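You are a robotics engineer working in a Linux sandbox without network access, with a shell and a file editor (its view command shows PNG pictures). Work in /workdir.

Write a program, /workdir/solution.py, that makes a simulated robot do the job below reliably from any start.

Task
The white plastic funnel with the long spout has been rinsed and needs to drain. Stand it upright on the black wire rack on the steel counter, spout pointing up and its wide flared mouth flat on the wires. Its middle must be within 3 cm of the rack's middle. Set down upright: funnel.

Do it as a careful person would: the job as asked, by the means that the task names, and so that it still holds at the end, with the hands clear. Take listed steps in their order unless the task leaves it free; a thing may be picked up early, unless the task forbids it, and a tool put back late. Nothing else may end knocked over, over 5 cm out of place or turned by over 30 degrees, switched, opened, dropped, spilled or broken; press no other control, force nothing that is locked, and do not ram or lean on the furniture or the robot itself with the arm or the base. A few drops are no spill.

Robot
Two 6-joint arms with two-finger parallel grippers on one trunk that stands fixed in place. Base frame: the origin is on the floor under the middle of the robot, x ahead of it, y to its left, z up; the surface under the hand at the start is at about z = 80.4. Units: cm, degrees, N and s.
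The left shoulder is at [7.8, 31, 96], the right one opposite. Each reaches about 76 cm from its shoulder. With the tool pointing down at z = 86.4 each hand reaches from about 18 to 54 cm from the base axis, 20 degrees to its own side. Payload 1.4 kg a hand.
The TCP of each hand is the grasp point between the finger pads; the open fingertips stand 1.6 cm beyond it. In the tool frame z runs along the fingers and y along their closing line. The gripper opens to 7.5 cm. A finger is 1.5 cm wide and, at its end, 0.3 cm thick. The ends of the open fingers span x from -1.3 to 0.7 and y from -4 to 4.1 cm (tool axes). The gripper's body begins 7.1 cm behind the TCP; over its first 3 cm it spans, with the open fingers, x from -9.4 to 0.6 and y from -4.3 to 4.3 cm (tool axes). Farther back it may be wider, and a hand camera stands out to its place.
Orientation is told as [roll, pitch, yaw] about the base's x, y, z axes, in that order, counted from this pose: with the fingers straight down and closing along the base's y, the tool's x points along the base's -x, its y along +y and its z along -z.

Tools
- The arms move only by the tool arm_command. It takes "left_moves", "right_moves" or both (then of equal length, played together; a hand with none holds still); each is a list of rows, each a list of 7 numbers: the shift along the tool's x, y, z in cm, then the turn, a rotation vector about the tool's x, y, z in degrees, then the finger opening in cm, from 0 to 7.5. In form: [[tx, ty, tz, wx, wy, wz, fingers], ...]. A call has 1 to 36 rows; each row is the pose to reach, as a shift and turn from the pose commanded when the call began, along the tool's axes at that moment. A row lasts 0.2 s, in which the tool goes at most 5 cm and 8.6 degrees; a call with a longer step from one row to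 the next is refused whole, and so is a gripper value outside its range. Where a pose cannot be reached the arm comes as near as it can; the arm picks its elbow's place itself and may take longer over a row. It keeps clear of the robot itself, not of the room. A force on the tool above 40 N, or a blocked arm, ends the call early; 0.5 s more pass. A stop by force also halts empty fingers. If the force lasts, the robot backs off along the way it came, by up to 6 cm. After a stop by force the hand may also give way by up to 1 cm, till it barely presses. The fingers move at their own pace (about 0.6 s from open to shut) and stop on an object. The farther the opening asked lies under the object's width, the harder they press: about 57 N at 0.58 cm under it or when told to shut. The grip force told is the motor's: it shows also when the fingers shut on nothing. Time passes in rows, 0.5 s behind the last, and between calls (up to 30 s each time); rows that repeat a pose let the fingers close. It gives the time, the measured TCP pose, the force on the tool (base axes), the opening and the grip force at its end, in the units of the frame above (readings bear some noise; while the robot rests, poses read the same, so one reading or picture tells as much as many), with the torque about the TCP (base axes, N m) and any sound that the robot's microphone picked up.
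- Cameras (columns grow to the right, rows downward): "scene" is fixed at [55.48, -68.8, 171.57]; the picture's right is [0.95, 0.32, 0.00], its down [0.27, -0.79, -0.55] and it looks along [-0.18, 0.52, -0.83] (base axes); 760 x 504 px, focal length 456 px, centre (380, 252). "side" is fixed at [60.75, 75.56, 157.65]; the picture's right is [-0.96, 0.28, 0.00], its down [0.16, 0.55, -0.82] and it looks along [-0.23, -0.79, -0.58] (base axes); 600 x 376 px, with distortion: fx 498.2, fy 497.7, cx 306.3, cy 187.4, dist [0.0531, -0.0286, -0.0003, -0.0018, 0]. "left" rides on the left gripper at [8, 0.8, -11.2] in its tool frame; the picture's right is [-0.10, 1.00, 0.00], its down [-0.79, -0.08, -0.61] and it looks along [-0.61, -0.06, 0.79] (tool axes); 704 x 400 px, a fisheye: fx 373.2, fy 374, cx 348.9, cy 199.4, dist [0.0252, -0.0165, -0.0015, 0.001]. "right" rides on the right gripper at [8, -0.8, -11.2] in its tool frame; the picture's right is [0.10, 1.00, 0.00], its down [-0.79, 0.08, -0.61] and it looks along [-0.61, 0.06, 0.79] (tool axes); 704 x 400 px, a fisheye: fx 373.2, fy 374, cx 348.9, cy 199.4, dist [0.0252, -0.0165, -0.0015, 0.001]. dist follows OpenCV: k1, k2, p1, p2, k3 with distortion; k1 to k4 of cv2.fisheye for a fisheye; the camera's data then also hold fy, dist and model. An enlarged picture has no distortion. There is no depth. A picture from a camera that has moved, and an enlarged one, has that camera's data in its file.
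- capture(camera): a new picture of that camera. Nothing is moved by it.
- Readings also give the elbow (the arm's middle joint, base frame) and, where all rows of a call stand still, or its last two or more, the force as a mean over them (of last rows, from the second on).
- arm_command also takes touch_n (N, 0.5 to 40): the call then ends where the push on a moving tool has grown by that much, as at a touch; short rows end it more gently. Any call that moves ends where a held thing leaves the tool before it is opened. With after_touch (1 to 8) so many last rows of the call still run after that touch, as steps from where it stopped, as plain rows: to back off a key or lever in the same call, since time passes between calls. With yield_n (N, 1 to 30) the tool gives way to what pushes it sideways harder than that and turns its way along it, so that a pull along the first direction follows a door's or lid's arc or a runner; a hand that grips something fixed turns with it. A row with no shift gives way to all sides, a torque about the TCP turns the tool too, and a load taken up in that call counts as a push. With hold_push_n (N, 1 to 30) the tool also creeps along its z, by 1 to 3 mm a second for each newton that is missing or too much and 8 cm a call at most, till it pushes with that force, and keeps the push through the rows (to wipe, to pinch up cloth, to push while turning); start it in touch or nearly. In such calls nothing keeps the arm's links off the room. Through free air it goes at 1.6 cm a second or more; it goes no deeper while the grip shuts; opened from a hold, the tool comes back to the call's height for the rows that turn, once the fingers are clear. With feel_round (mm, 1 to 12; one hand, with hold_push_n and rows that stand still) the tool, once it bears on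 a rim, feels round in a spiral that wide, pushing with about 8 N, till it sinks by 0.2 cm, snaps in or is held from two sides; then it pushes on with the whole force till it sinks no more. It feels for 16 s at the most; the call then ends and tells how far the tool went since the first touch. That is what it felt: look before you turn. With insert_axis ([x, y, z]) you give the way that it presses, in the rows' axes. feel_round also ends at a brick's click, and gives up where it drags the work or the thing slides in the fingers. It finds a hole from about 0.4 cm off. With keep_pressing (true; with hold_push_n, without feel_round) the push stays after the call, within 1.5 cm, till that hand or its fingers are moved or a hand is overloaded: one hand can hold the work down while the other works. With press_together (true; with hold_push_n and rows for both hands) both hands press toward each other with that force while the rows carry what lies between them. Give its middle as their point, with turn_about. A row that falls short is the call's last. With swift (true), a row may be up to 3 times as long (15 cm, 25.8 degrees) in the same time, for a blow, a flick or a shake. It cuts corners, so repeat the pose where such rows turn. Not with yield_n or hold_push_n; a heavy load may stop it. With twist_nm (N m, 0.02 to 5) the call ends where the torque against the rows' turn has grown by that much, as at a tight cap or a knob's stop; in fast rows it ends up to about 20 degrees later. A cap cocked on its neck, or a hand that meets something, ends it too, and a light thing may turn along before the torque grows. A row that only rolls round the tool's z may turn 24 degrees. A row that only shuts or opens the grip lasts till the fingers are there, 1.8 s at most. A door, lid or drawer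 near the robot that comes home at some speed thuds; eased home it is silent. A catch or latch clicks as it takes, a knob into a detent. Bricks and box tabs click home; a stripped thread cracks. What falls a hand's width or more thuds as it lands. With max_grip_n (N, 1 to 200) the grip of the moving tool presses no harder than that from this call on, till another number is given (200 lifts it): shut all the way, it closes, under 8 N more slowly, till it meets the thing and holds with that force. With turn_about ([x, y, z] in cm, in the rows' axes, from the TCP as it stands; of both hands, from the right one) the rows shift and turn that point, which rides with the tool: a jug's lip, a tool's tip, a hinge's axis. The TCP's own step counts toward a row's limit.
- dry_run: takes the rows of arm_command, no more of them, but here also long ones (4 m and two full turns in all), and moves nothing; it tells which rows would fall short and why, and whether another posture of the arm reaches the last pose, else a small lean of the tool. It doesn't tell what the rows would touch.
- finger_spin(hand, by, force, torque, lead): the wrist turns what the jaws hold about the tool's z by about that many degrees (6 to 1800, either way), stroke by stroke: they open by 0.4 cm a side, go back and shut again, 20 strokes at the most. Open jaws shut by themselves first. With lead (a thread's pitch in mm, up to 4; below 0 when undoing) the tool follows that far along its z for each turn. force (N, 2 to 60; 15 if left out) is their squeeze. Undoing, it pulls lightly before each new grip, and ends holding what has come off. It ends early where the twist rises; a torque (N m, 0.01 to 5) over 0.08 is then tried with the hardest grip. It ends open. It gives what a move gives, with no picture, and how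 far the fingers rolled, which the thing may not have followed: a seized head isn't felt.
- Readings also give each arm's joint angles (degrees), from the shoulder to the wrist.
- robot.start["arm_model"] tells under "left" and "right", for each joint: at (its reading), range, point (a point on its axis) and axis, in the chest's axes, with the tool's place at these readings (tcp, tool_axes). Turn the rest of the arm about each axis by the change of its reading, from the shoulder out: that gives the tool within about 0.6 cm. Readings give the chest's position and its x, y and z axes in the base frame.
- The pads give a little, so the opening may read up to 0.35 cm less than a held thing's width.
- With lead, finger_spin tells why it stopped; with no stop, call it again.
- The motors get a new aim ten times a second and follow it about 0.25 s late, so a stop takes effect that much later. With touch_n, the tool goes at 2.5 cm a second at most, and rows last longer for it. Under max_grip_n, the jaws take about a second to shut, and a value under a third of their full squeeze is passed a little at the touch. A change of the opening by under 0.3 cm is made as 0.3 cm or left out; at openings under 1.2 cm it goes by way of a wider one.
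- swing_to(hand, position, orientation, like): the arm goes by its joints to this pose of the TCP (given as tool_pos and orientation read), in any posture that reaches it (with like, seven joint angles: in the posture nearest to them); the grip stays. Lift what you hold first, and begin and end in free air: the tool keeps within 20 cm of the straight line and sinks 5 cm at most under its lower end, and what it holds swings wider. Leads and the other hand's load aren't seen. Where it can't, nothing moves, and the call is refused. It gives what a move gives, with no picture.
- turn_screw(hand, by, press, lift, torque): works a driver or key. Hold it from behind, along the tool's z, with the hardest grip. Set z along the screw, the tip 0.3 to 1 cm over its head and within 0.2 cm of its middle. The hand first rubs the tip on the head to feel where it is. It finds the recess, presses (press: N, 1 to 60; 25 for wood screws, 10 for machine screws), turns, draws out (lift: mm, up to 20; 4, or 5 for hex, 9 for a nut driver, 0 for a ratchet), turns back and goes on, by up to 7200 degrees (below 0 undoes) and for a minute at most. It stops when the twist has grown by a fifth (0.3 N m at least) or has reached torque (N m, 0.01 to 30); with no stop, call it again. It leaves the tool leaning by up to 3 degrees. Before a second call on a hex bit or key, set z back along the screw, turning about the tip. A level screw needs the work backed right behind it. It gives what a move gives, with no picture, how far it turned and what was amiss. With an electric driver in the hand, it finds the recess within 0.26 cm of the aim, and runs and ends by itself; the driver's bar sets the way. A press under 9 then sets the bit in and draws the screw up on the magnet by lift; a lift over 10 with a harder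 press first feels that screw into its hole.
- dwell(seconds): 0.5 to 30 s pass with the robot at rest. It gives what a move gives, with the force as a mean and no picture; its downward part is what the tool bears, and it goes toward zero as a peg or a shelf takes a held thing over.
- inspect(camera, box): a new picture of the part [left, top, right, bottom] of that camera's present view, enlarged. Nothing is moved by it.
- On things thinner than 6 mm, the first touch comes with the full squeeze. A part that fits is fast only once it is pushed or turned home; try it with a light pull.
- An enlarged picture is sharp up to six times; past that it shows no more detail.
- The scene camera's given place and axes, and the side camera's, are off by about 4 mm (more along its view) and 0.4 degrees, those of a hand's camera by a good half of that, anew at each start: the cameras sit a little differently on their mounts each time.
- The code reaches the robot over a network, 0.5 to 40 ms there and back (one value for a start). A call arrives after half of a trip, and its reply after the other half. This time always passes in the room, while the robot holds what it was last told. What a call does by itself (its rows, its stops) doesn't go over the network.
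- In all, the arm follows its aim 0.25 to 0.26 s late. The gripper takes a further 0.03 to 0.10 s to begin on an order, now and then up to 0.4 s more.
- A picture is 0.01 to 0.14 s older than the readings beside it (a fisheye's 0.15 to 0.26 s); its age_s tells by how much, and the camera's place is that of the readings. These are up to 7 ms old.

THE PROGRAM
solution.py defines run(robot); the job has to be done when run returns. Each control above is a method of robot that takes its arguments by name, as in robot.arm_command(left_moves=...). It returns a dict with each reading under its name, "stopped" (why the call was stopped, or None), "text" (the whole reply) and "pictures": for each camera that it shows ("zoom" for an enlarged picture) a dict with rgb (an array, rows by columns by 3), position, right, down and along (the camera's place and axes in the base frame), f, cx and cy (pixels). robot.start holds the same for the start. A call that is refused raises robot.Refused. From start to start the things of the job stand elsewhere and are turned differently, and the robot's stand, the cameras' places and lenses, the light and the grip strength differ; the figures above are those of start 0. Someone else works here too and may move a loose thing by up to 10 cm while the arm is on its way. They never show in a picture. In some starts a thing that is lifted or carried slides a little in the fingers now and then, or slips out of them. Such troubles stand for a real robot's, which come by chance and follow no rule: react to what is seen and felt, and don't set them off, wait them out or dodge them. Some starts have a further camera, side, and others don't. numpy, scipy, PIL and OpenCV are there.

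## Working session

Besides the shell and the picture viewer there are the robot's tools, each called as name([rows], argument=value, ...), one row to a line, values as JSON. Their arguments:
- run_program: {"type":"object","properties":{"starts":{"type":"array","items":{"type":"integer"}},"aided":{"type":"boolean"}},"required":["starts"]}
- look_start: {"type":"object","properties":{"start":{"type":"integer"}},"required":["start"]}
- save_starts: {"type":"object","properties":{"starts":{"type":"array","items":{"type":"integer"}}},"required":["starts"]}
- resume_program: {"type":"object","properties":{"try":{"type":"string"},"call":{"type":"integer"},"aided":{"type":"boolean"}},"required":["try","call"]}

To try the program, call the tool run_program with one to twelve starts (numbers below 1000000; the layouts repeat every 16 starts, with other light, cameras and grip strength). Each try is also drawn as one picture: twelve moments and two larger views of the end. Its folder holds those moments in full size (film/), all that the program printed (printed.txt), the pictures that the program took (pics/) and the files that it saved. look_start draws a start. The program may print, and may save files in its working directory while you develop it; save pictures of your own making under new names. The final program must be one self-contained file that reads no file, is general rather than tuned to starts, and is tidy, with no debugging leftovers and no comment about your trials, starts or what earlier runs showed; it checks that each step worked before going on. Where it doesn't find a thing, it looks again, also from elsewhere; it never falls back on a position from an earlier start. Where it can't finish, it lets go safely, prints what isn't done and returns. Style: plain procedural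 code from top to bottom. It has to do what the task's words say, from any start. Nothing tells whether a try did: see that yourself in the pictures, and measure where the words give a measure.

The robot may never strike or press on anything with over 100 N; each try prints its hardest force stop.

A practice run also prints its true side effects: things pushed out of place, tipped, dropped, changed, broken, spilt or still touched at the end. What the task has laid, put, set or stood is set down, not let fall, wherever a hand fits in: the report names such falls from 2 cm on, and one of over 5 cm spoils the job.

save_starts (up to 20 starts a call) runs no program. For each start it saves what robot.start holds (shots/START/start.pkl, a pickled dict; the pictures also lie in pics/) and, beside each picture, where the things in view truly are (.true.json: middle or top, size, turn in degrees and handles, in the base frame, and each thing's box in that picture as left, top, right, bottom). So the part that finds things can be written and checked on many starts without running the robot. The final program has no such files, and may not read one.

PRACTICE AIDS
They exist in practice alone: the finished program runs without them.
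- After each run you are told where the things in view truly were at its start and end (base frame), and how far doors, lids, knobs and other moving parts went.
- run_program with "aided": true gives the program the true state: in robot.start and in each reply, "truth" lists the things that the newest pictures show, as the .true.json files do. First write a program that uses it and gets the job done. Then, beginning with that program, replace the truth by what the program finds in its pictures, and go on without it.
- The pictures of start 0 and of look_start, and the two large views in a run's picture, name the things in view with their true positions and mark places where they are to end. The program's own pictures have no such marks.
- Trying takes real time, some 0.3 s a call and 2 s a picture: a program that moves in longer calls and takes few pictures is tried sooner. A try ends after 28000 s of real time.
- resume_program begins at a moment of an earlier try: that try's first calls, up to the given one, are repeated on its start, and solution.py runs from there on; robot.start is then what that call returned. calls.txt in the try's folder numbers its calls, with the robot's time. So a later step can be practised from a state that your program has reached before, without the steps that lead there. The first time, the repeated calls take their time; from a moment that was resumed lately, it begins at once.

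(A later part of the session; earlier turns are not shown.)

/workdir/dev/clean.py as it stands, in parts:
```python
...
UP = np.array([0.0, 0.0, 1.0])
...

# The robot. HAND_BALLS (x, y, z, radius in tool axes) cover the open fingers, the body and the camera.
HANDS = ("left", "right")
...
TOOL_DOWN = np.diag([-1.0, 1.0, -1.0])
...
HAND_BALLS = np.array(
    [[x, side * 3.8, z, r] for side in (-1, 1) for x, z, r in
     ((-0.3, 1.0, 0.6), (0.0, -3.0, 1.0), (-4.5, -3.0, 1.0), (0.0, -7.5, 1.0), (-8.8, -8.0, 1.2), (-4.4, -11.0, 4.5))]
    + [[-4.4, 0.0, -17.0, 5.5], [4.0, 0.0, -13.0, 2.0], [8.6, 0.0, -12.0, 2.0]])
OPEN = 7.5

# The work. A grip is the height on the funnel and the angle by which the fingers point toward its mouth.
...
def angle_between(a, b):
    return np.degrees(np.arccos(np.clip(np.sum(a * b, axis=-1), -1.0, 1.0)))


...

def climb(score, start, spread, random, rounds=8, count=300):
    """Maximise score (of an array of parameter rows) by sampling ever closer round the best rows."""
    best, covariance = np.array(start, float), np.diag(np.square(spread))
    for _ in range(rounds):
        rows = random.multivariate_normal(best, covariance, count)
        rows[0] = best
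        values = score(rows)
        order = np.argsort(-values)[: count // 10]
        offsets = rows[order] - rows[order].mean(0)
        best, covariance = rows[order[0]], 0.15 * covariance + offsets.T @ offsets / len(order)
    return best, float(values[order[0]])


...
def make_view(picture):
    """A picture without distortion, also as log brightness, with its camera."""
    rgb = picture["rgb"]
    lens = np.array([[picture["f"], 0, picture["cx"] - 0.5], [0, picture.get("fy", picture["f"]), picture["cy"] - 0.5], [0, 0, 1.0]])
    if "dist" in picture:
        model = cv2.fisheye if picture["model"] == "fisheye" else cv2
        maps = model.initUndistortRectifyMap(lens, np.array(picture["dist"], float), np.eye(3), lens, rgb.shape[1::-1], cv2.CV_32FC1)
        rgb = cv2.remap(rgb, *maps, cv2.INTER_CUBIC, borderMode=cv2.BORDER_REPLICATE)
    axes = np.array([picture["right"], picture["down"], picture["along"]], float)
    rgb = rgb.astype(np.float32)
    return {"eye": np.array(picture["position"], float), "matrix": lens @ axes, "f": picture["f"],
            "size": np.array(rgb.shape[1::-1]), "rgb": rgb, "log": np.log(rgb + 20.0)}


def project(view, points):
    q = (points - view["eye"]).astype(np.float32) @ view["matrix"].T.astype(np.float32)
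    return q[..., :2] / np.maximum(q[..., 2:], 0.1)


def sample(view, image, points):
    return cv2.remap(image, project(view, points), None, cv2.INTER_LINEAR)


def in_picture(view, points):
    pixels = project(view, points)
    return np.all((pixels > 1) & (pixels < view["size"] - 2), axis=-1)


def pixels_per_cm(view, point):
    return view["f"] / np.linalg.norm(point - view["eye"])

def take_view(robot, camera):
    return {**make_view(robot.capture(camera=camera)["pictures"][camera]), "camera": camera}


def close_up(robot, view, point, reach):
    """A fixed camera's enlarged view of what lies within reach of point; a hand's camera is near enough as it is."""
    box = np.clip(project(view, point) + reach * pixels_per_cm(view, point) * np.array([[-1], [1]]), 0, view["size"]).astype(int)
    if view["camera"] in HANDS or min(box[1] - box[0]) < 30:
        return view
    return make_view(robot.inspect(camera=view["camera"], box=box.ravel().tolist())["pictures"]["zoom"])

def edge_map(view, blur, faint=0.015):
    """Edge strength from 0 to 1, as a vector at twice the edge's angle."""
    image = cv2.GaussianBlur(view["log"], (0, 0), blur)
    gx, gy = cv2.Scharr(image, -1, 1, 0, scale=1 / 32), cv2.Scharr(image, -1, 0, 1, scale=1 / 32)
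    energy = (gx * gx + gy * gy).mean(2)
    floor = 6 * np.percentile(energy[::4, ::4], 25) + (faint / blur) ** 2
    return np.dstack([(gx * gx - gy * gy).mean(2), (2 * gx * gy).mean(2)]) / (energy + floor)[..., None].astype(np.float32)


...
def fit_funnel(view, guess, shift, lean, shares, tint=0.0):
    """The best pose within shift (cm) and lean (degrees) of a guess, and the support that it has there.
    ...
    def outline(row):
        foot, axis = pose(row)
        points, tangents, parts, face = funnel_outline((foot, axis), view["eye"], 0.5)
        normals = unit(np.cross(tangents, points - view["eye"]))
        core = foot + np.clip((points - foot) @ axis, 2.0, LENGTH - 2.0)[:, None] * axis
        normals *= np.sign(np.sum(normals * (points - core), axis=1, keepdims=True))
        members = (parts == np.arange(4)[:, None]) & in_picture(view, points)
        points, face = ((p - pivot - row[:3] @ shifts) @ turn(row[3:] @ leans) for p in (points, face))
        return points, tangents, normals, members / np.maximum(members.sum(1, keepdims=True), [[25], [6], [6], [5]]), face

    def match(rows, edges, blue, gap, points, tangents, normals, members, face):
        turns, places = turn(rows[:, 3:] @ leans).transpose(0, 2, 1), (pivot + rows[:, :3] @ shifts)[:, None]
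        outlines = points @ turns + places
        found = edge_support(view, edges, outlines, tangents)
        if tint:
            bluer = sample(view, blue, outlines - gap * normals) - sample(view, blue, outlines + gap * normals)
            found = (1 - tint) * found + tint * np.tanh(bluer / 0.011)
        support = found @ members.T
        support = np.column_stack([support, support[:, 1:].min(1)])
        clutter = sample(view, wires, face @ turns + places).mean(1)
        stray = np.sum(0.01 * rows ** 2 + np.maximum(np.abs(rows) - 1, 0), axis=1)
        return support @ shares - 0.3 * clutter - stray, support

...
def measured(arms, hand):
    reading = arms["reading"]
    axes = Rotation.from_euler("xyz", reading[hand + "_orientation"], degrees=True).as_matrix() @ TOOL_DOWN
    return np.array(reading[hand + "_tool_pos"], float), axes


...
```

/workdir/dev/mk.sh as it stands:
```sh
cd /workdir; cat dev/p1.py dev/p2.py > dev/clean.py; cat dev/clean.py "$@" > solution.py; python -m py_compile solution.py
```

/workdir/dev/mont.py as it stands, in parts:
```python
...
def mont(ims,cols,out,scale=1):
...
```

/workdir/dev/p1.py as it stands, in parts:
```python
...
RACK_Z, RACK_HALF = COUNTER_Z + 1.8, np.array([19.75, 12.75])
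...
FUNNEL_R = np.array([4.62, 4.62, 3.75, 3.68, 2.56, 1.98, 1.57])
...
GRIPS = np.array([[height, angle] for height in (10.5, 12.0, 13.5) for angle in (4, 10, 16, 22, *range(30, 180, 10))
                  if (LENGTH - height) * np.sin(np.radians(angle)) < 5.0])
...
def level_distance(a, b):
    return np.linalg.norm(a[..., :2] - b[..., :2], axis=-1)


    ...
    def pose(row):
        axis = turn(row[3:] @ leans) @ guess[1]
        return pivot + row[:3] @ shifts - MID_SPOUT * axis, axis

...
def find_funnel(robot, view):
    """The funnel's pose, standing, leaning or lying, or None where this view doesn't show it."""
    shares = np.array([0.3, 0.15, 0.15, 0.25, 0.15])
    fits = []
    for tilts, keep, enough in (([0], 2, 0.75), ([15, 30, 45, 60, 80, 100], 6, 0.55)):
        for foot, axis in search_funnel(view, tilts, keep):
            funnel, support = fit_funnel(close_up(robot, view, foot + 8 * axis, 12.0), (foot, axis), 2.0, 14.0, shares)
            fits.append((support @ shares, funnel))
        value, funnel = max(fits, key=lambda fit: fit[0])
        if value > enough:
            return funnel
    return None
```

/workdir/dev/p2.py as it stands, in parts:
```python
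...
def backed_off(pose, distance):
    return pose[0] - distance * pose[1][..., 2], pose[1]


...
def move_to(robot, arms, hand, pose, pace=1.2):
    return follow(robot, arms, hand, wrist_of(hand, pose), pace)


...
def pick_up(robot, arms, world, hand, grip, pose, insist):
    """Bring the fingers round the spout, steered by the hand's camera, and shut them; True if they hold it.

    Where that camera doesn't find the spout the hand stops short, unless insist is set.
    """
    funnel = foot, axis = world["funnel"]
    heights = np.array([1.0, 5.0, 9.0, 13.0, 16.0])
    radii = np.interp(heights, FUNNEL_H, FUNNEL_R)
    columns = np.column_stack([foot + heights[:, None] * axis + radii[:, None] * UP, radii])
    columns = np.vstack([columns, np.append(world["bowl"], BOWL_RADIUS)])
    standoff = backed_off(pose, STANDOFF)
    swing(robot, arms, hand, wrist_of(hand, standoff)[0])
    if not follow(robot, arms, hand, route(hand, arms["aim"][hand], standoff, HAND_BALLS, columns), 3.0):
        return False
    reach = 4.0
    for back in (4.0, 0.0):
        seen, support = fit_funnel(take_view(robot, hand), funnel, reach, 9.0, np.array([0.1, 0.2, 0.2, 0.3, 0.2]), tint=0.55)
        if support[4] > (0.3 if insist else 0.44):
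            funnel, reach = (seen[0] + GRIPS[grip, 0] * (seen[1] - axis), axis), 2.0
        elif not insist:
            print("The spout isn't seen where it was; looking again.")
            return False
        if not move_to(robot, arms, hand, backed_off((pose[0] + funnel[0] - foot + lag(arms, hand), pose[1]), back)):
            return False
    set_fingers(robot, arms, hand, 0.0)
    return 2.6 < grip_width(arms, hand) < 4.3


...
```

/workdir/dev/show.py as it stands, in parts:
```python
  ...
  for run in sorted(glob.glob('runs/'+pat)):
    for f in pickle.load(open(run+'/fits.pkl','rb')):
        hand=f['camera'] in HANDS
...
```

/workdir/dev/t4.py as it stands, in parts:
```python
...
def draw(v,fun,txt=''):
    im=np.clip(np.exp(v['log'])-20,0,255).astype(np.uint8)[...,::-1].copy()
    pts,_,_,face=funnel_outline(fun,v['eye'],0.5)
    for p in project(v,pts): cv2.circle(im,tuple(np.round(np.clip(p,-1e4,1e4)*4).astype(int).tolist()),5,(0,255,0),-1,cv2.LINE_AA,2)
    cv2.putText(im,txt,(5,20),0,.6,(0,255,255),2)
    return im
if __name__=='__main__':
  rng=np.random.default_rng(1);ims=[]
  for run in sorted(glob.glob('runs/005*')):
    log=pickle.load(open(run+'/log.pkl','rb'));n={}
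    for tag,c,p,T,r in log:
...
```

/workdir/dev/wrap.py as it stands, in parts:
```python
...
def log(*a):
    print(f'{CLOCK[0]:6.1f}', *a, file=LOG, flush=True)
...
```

View /workdir/dev/z.png

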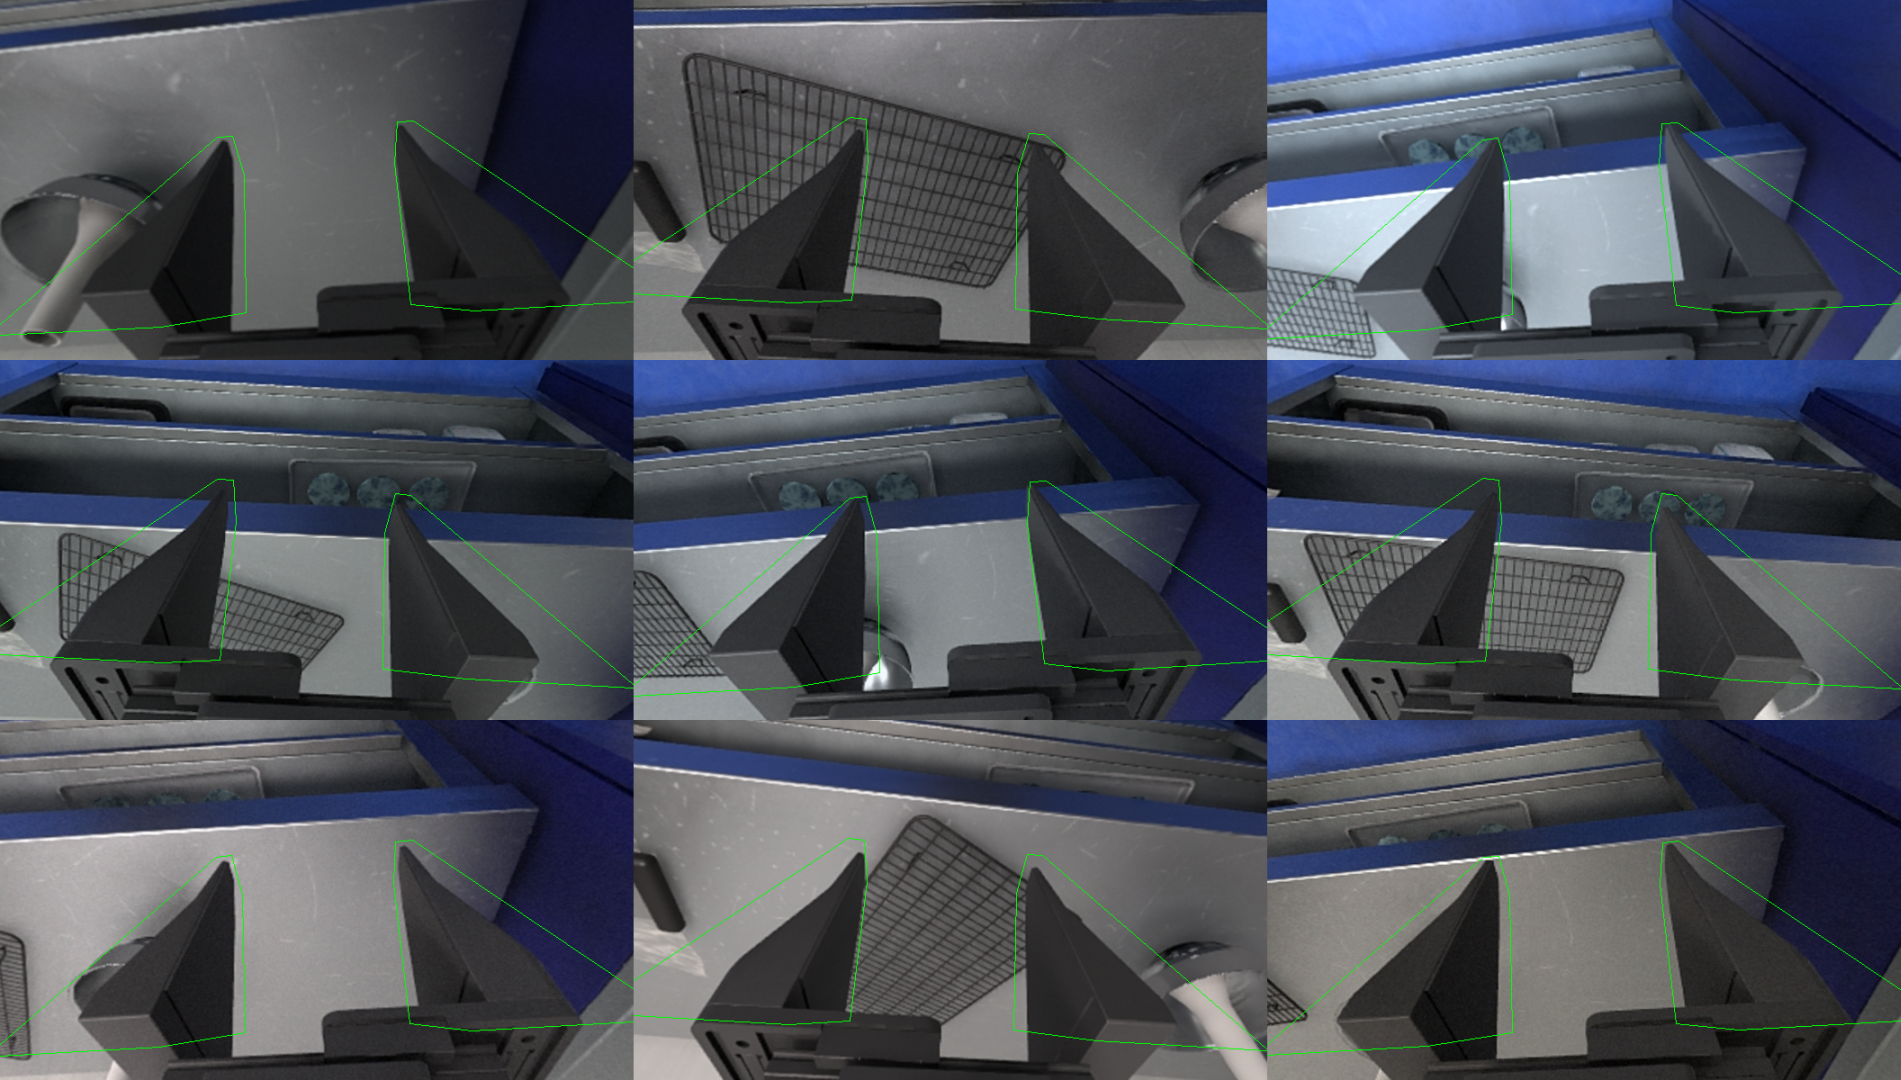

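```bash
cd /workdir; cp dev/p1.py dev/p1_old.py; cp dev/p2.py dev/p2_old.py
python - <<'E'
import re
s=open('dev/p1.py').read()
s=s.replace('''# The robot. HAND_BALLS (x, y, z, radius in tool axes) cover the open fingers, the body and the camera.''',
'''# The robot. In tool axes, HAND_BALLS (x, y, z, radius) cover the open fingers, the body and the camera,
# and FINGER_OUTLINE runs round one half of the gripper as that camera sees it.''')
s=s.replace('''OPEN = 7.5
''','''FINGER_OUTLINE = np.array([[-5.5, 3.3, -2.2], [-1.5, 3.4, 2.0], [0.7, 3.4, 2.0], [0.7, 4.4, 2.0], [0.7, 6.5, -6.0], [0.7, 5.0, -11.0]])
OPEN = 7.5
''')
s=s.replace('''    """A picture without distortion, also as log brightness, with its camera."""''','''    """A picture without distortion, also as log brightness, with its camera and a mask of what counts in it."""''')
s=s.replace('''"rgb": rgb, "log": np.log(rgb + 20.0)}''','''"rgb": rgb, "log": np.log(rgb + 20.0), "clear": np.ones_like(rgb[..., 0])}''')
s=s.replace('''def in_picture(view, points):
    pixels = project(view, points)
    return np.all((pixels > 1) & (pixels < view["size"] - 2), axis=-1)


''','')
s=s.replace('''def take_view(robot, camera):
    return {**make_view(robot.capture(camera=camera)["pictures"][camera]), "camera": camera}
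''','''def take_view(robot, camera):
    """A new view; in that of a hand's camera the open gripper is masked."""
    reply = robot.capture(camera=camera)
    view = {**make_view(reply["pictures"][camera]), "camera": camera}
    if camera in HANDS:
        pos, axes = tool_pose(reply, camera)
        gripper = np.vstack([FINGER_OUTLINE, FINGER_OUTLINE[::-1] * [1, -1, 1]])
        cv2.fillPoly(view["clear"], [project(view, pos + gripper @ axes.T).astype(np.int32)], 0)
    return view
''')
s=s.replace('''/ (energy + floor)[..., None].astype(np.float32)''','''* (view["clear"] / (energy + floor))[..., None].astype(np.float32)''')
s=s.replace('''& in_picture(view, points)''','''& (sample(view, view["clear"], points[None]) > 0.9)''')
s=s.replace('''            found = (1 - tint) * found + tint * np.tanh(bluer / 0.011)
''','''            found = np.maximum(found, (1 - tint) * found + tint * np.tanh(bluer / 0.011) * sample(view, view["clear"], outlines))
''')
s=s.replace('''def climb(''','''def tool_pose(reading, hand):
    axes = Rotation.from_euler("xyz", reading[hand + "_orientation"], degrees=True).as_matrix() @ TOOL_DOWN
    return np.array(reading[hand + "_tool_pos"], float), axes


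def climb(''')
open('dev/p1.py','w').write(s)
s=open('dev/p2.py').read()
s=s.replace('''    reading = arms["reading"]
    axes = Rotation.from_euler("xyz", reading[hand + "_orientation"], degrees=True).as_matrix() @ TOOL_DOWN
    return np.array(reading[hand + "_tool_pos"], float), axes
''','''    return tool_pose(arms["reading"], hand)
''')
open('dev/p2.py','w').write(s)
E
sh dev/mk.sh dev/wrap.py
cat > dev/t7.py <<'E'
import sys,pickle,glob,time
sys.path.insert(0,'dev')
from clean import *
from t4 import draw
from mont import mont
from multiprocessing import Pool
np.set_printoptions(precision=2,suppress=True,linewidth=200)
cv2.setNumThreads(1)
def hand_view(p,hand):
    v=make_view(p);sg=1 if hand=='left' else -1
    C=np.array([[-0.1*sg,1,0],[-0.79,-0.08*sg,-0.61],[-0.61,-0.06*sg,0.79]])
    axes=Rotation.align_vectors(np.array([p['right'],p['down'],p['along']]),C)[0].as_matrix()
    pos=v['eye']-axes@[7.94,0.78*sg,-11.22]
    g=np.vstack([FINGER_OUTLINE, FINGER_OUTLINE[::-1] * [1, -1, 1]])
    cv2.fillPoly(v["clear"], [project(v, pos + g @ axes.T).astype(np.int32)], 0)
    v['camera']=hand
    return v
def work(case):
    name,p,g,reach,hand=case;tint=float(sys.argv[1]);sh=np.array([0.1,0.2,0.2,0.3,0.2])
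    v=hand_view(p,hand);t=time.time()
    fun,q=fit_funnel(v,g,reach,9,sh,tint)
    s=f'{name} {fun[0]+11*fun[1]-g[0]-11*g[1]} {angle_between(fun[1],g[1]):.0f} {q[:4]} weakest {q[4]:.2f} {q@sh:.2f} {time.time()-t:.1f}s'
    for sg in(-1,1):
        _,q2=fit_funnel(v,(g[0]+sg*(reach+4.5)*np.array(p['right']),g[1]),reach,9,sh,tint); s+=f' | false {q2[4]:.2f} {q2@sh:.2f}'
    # spout painted out: as if moved away
    v['rgb']*=0.6+0.4*v['clear'][...,None]
    im=draw(v,fun)[:,190:520].copy();cv2.putText(im,name,(5,20),0,.6,(0,255,255),2)
    return s,im
if __name__=='__main__':
  cases=[]
  if 'old' in sys.argv:
    for run in sorted(glob.glob('runs/005*')):
      for tag,c,p,T,r in pickle.load(open(run+'/log.pkl','rb')):
        f=[t for t in T if 'funnel' in t['name']]
        if c in HANDS and tag=='pre' and f: cases.append((run[5:],p,(np.array(f[0]['centre'])-[0,0,8.5],UP),4,c))
  for pat in sys.argv[2:]:
    for run in sorted(glob.glob('runs/'+pat)):
      cases+=[(f"{run[5:]} {f['pic']['n']}",f['pic'],f['guess'],f['args'][0],f['camera']) for f in pickle.load(open(run+'/fits.pkl','rb')) if f['camera'] in HANDS]
  out=Pool(2).map(work,cases)
  for s,_ in out: print(s)
  mont([im for _,im in out][:40],8,'dev/z.png',0.72)
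E
time python dev/t7.py 0.55 old '008*' '009*'
```

```text
005_start0 [-0.06 -0.09 -0.68] 3 [0.01 0.73 0.99 0.87] weakest 0.73 0.75 0.8s | false 0.10 0.16 | false 0.17 0.28
005_start0 [ 1.38 -1.65  0.56] 2 [0.42 0.73 0.98 0.88] weakest 0.73 0.79 0.8s | false 0.17 0.37 | false 0.13 0.29
005_start0 [0.18 0.03 1.31] 6 [0.42 0.69 0.98 0.82] weakest 0.69 0.76 0.8s | false 0.16 0.16 | false 0.35 0.43
005_start0 [0.17 0.1  1.09] 6 [0.4  0.68 0.99 0.8 ] weakest 0.68 0.75 0.9s | false 0.18 0.17 | false 0.33 0.43
005_start0 [0.26 0.15 1.24] 7 [0.45 0.57 0.99 0.8 ] weakest 0.57 0.71 0.8s | false 0.06 0.12 | false 0.27 0.41
005_start13 [-0.28 -0.28 -0.47] 2 [0.06 0.68 0.99 0.82] weakest 0.68 0.72 0.7s | false 0.13 0.28 | false 0.32 0.34
005_start13 [ 0.26 -0.57 -0.03] 3 [0.03 0.74 0.98 0.9 ] weakest 0.74 0.76 0.8s | false 0.23 0.24 | false 0.30 0.34
005_start13 [-0.81  0.24 -0.57] 12 [-0.    0.77  0.97  0.82] weakest 0.77 0.75 0.9s | false 0.22 0.24 | false 0.33 0.37
005_start3 [ 0.45 -0.43 -0.36] 5 [0.   0.88 0.96 0.82] weakest 0.82 0.78 0.8s | false 0.23 0.37 | false 0.19 0.34
005_start4 [-0.64  0.25  1.98] 4 [0.16 0.74 0.56 0.63] weakest 0.56 0.58 0.8s | false 0.33 0.44 | false 0.43 0.45
005_start4 [-0.03  0.22  1.63] 4 [0.31 0.99 1.   0.97] weakest 0.97 0.92 0.8s | false 0.11 0.25 | false 0.32 0.44
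005_start4 [ 0.   -0.16  1.99] 2 [0.56 0.76 0.99 0.84] weakest 0.76 0.81 0.8s | false 0.14 0.18 | false 0.32 0.42
005_start4 [-0.39  0.22  1.83] 1 [0.49 0.68 0.98 0.83] weakest 0.68 0.76 0.8s | false 0.03 0.24 | false 0.27 0.38
005_start6 [ 0.32 -0.38 -0.62] 2 [0.01 0.65 0.99 0.8 ] weakest 0.65 0.70 0.8s | false 0.16 0.19 | false 0.27 0.37
005_start6 [ 0.72  0.01 -0.12] 2 [0.23 0.5  0.99 0.7 ] weakest 0.50 0.63 0.7s | false 0.00 0.16 | false 0.28 0.40
005_start8 [-1.   -0.56  1.95] 4 [0.03 0.84 1.   0.78] weakest 0.78 0.76 0.6s | false 0.30 0.40 | false 0.08 0.17
005_start8 [-0.65 -1.17  1.93] 11 [-0.01  0.74  0.99  0.76] weakest 0.74 0.72 0.6s | false 0.12 0.18 | false 0.12 0.18
008_start0 11 [0.94 0.5  1.84] 5 [0.32 0.77 0.85 0.64] weakest 0.64 0.68 0.7s | false 0.15 0.36 | false 0.32 0.31
008_start0 22 [1.24 0.37 2.48] 5 [0.32 0.86 0.84 0.58] weakest 0.58 0.66 0.9s | false 0.21 0.34 | false 0.24 0.27
008_start0 24 [1.6  1.08 2.79] 5 [0.27 0.97 0.98 0.94] weakest 0.94 0.89 0.7s | false 0.20 0.32 | false 0.41 0.44
008_start13 11 [-1.38 -0.27 -0.61] 3 [0.   0.83 0.98 0.77] weakest 0.77 0.74 0.8s | false 0.13 0.28 | false 0.30 0.34
008_start13 13 [0.34 0.17 0.18] 2 [0.35 0.91 0.99 0.9 ] weakest 0.90 0.87 0.7s | false 0.00 0.11 | false 0.00 0.13
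008_start6 11 [ 1.14 -0.5  -0.4 ] 4 [0.03 0.76 0.89 0.83] weakest 0.76 0.73 0.7s | false 0.29 0.41 | false 0.08 0.22
008_start6 13 [0.9  0.57 1.28] 11 [0.13 0.62 0.91 0.69] weakest 0.62 0.65 0.7s | false 0.00 0.21 | false 0.22 0.29
008_start6 24 [ 1.04 -0.65 -0.27] 4 [0.04 0.68 0.89 0.78] weakest 0.68 0.69 0.7s | false 0.30 0.40 | false 0.00 0.20
008_start6 26 [0.87 0.61 1.49] 10 [0.17 0.57 0.93 0.72] weakest 0.57 0.65 0.7s | false 0.00 0.23 | false 0.20 0.25
009_start1 11 [-0.78 -0.97 -0.97] 7 [0.   0.75 0.99 0.74] weakest 0.74 0.72 0.7s | false 0.08 0.25 | false 0.28 0.33
009_start1 13 [ 1.48 -0.5   0.03] 2 [0.14 0.75 0.99 0.88] weakest 0.75 0.78 0.7s | false 0.00 0.11 | false 0.00 0.20
009_start13 11 [-1.23 -0.28 -0.62] 4 [0.   0.85 0.99 0.8 ] weakest 0.80 0.77 0.7s | false 0.13 0.29 | false 0.39 0.36
009_start13 13 [0.91 0.1  0.32] 1 [0.36 0.86 0.99 0.83] weakest 0.83 0.82 0.7s | false 0.00 0.10 | false 0.00 0.14
009_start15 17 [ 0.25 -0.25  0.87] 7 [0.15 0.7  0.99 0.73] weakest 0.70 0.71 0.7s | false 0.19 0.23 | false 0.27 0.34
009_start15 19 [-1.33  0.18 -0.51] 3 [0.19 0.99 0.99 0.98] weakest 0.98 0.91 0.7s | false 0.26 0.32 | false 0.00 0.16
009_start15 30 [ 0.21 -0.93  0.55] 5 [0.15 0.76 0.99 0.75] weakest 0.75 0.74 0.7s | false 0.05 0.24 | false 0.34 0.35
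009_start15 32 [-1.8   0.47 -0.81] 2 [0.11 0.99 0.99 0.99] weakest 0.99 0.90 0.7s | false 0.22 0.34 | false 0.00 0.13
009_start15 59 [-2.11 -3.14  0.54] 4 [0.   0.39 0.9  0.75] weakest 0.39 0.56 0.7s | false 0.27 0.28 | false 0.19 0.33
009_start15 61 [-1.46 -0.49 -0.51] 1 [0.25 0.95 0.97 0.9 ] weakest 0.90 0.86 0.6s | false 0.00 0.11 | false 0.17 0.32
009_start21 11 [-0.28 -1.71 -1.64] 4 [0.   0.69 0.99 0.88] weakest 0.69 0.74 0.7s | false 0.15 0.29 | false 0.24 0.28
009_start21 13 [0.08 0.02 0.9 ] 9 [0.08 0.51 0.61 0.83] weakest 0.51 0.58 0.7s | false 0.00 0.17 | false 0.28 0.36
009_start21 24 [-0.16 -1.73 -1.83] 2 [0.   0.67 0.99 0.87] weakest 0.67 0.73 0.7s | false 0.06 0.25 | false 0.23 0.30
009_start21 26 [-0.19  0.1   0.36] 2 [0.06 0.46 0.55 0.85] weakest 0.46 0.56 0.7s | false 0.00 0.18 | false 0.32 0.33
009_start23 11 [-0.1   0.62  0.93] 4 [0.18 0.58 0.8  0.8 ] weakest 0.58 0.65 0.7s | false 0.13 0.34 | false 0.31 0.53
009_start23 13 [0.15 0.57 0.21] 4 [0.19 0.97 0.99 0.97] weakest 0.97 0.89 0.7s | false 0.00 0.15 | false 0.00 0.13
009_start27 11 [-0.91 -1.7   2.2 ] 3 [0.14 0.61 0.89 0.79] weakest 0.61 0.67 0.6s | false 0.12 0.35 | false 0.45 0.47
009_start27 13 [ 0.22 -0.    0.08] 2 [0.05 0.76 0.96 0.77] weakest 0.76 0.73 0.7s | false 0.00 0.24 | false 0.15 0.16
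009_start4 11 [-0.22  1.31  3.47] 4 [0.16 0.58 0.58 0.71] weakest 0.58 0.58 0.7s | false 0.25 0.40 | false 0.34 0.40
009_start4 13 [-0.33 -0.26 -0.55] 2 [0.07 0.98 0.98 0.98] weakest 0.98 0.89 0.7s | false 0.26 0.38 | false 0.13 0.16
009_start8 11 [-0.97 -0.63  1.61] 3 [0.39 0.89 1.   0.84] weakest 0.84 0.84 0.7s | false 0.07 0.22 | false 0.10 0.28
009_start8 13 [ 0.35 -0.35  0.02] 4 [0.51 0.94 1.   0.97] weakest 0.94 0.92 0.7s | false 0.00 0.10 | false 0.00 0.18
real	0m54.789s
user	1m41.496s
sys	0m5.783s
```

View /workdir/dev/z.png

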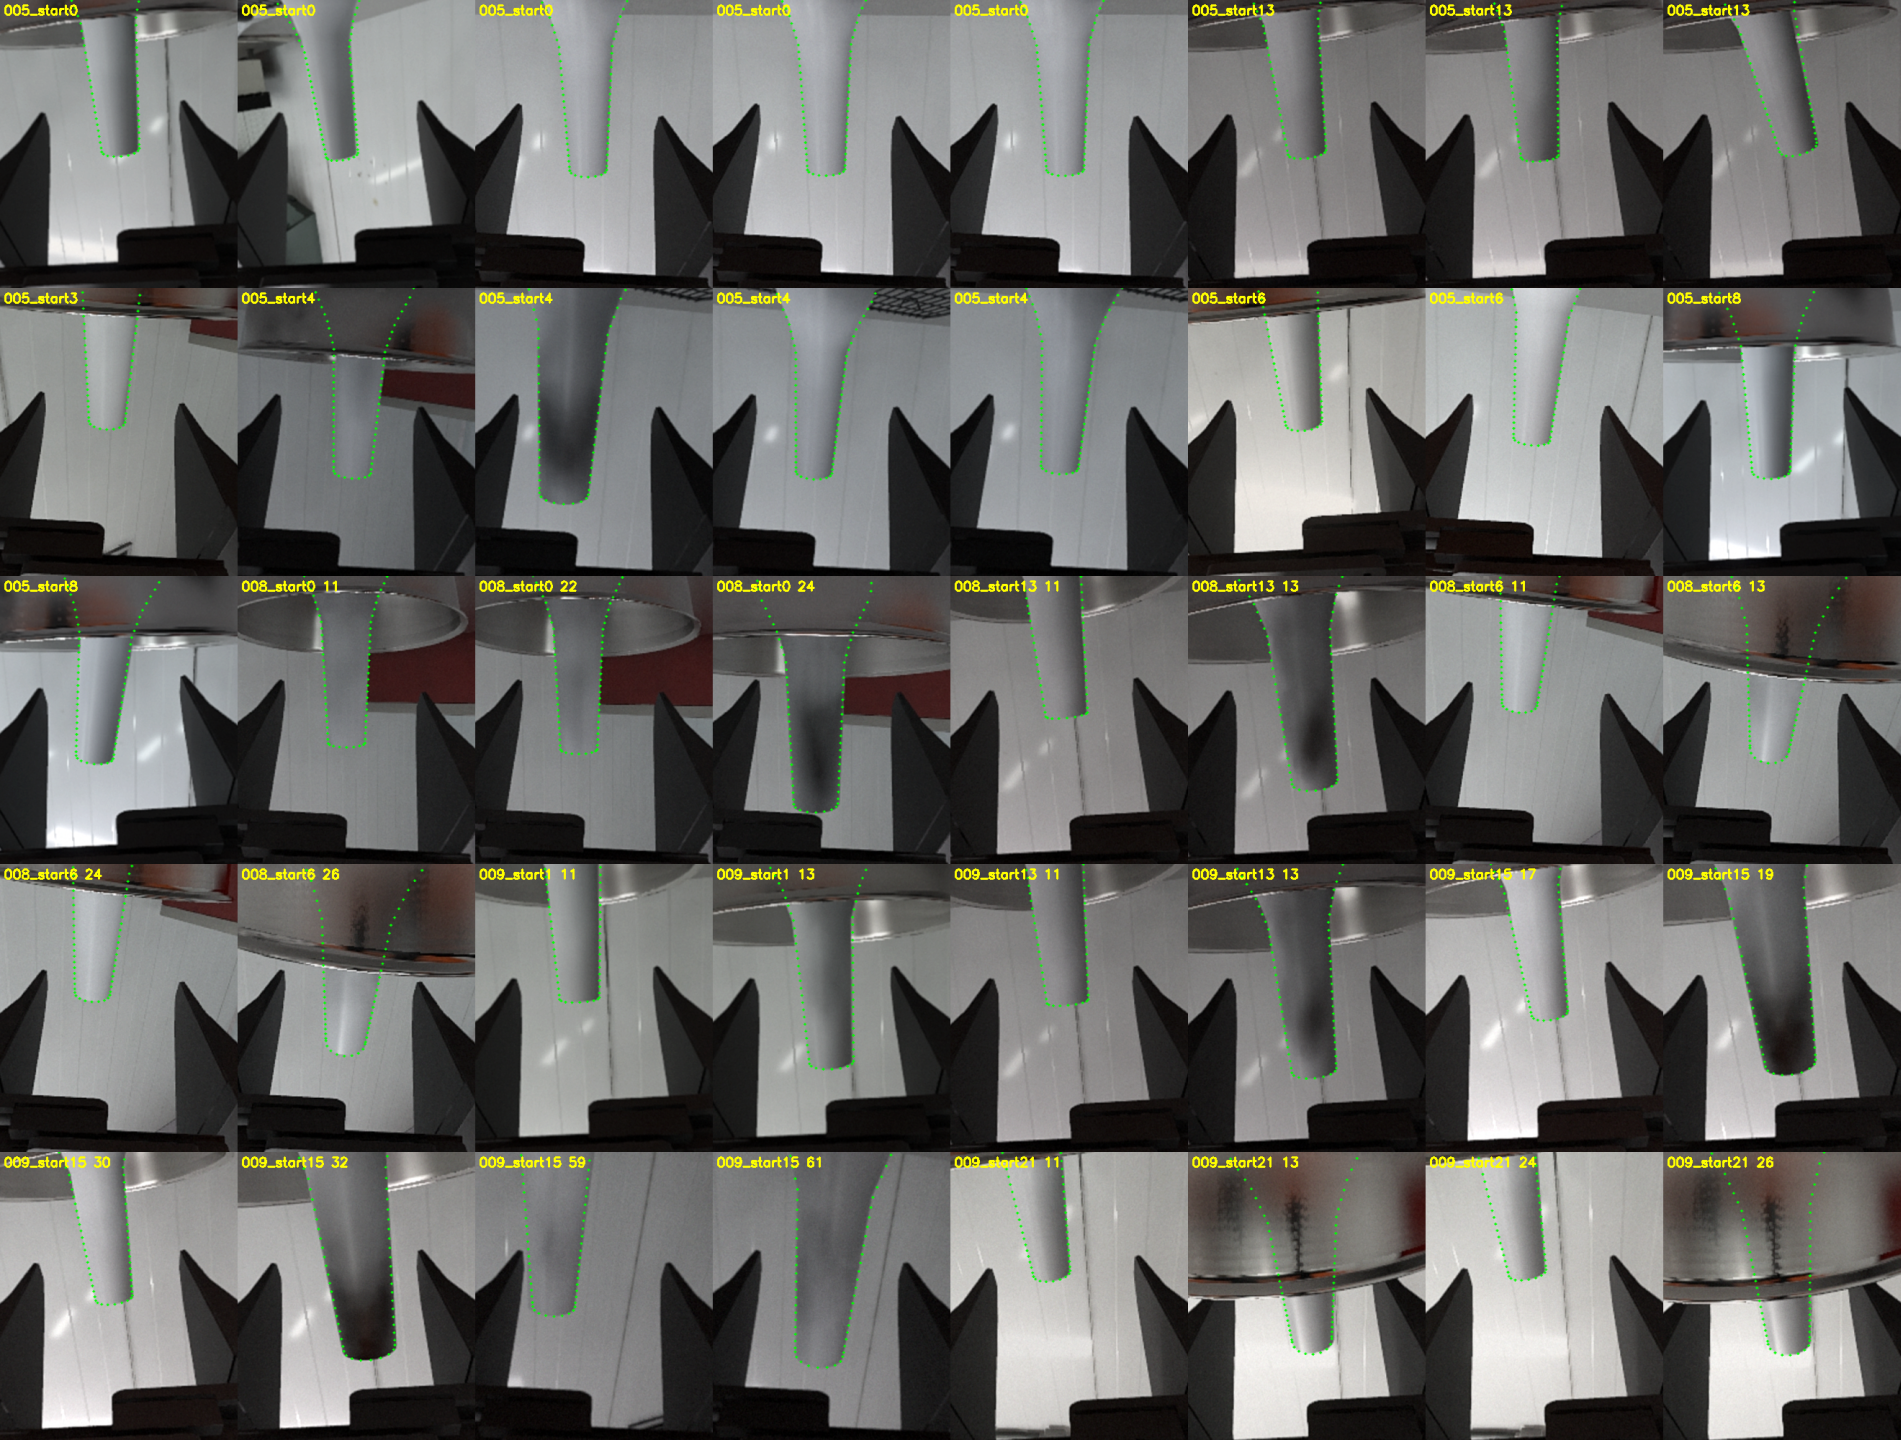

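```bash
cd /workdir
python - <<'E'
s=open('dev/p2.py').read()
old=s[s.index('    reach = 4.0\n'):s.index('        if not move_to(robot, arms, hand, backed_off((pose[0] + funnel[0]')]
new='''    reach, shares = 4.0, np.array([0.1, 0.2, 0.2, 0.3, 0.2])
    for back in (4.0, 0.0):
        seen, support = fit_funnel(take_view(robot, hand), funnel, reach, 9.0, shares, tint=0.55)
        spot = seen[0] + GRIPS[grip, 0] * (seen[1] - axis)
        sure = support[4] > 0.4 and support @ shares > 0.52 and level_distance(spot, foot) < 3.2
        if sure or (insist and support[4] > 0.3):
            funnel, reach = (spot, axis), 2.0
        elif not insist:
            print("The spout isn't seen where it was; looking again.")
            return False
'''
s=s.replace(old,new)
open('dev/p2.py','w').write(s)
s=open('dev/p1.py').read()
s=s.replace('([0], 2, 0.75)','([0], 2, 0.65)')
s=s.replace('''            fits.append((support @ shares, funnel))
''','''            lowest = funnel[0][2] - FUNNEL_R[0] * np.hypot(*funnel[1][:2])
            fits.append((support @ shares - 0.05 * max(lowest - RACK_Z - 2.0, 0.0), funnel))
''')
open('dev/p1.py','w').write(s)
E
sh dev/mk.sh dev/wrap.py
```

```text
(no output)
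```

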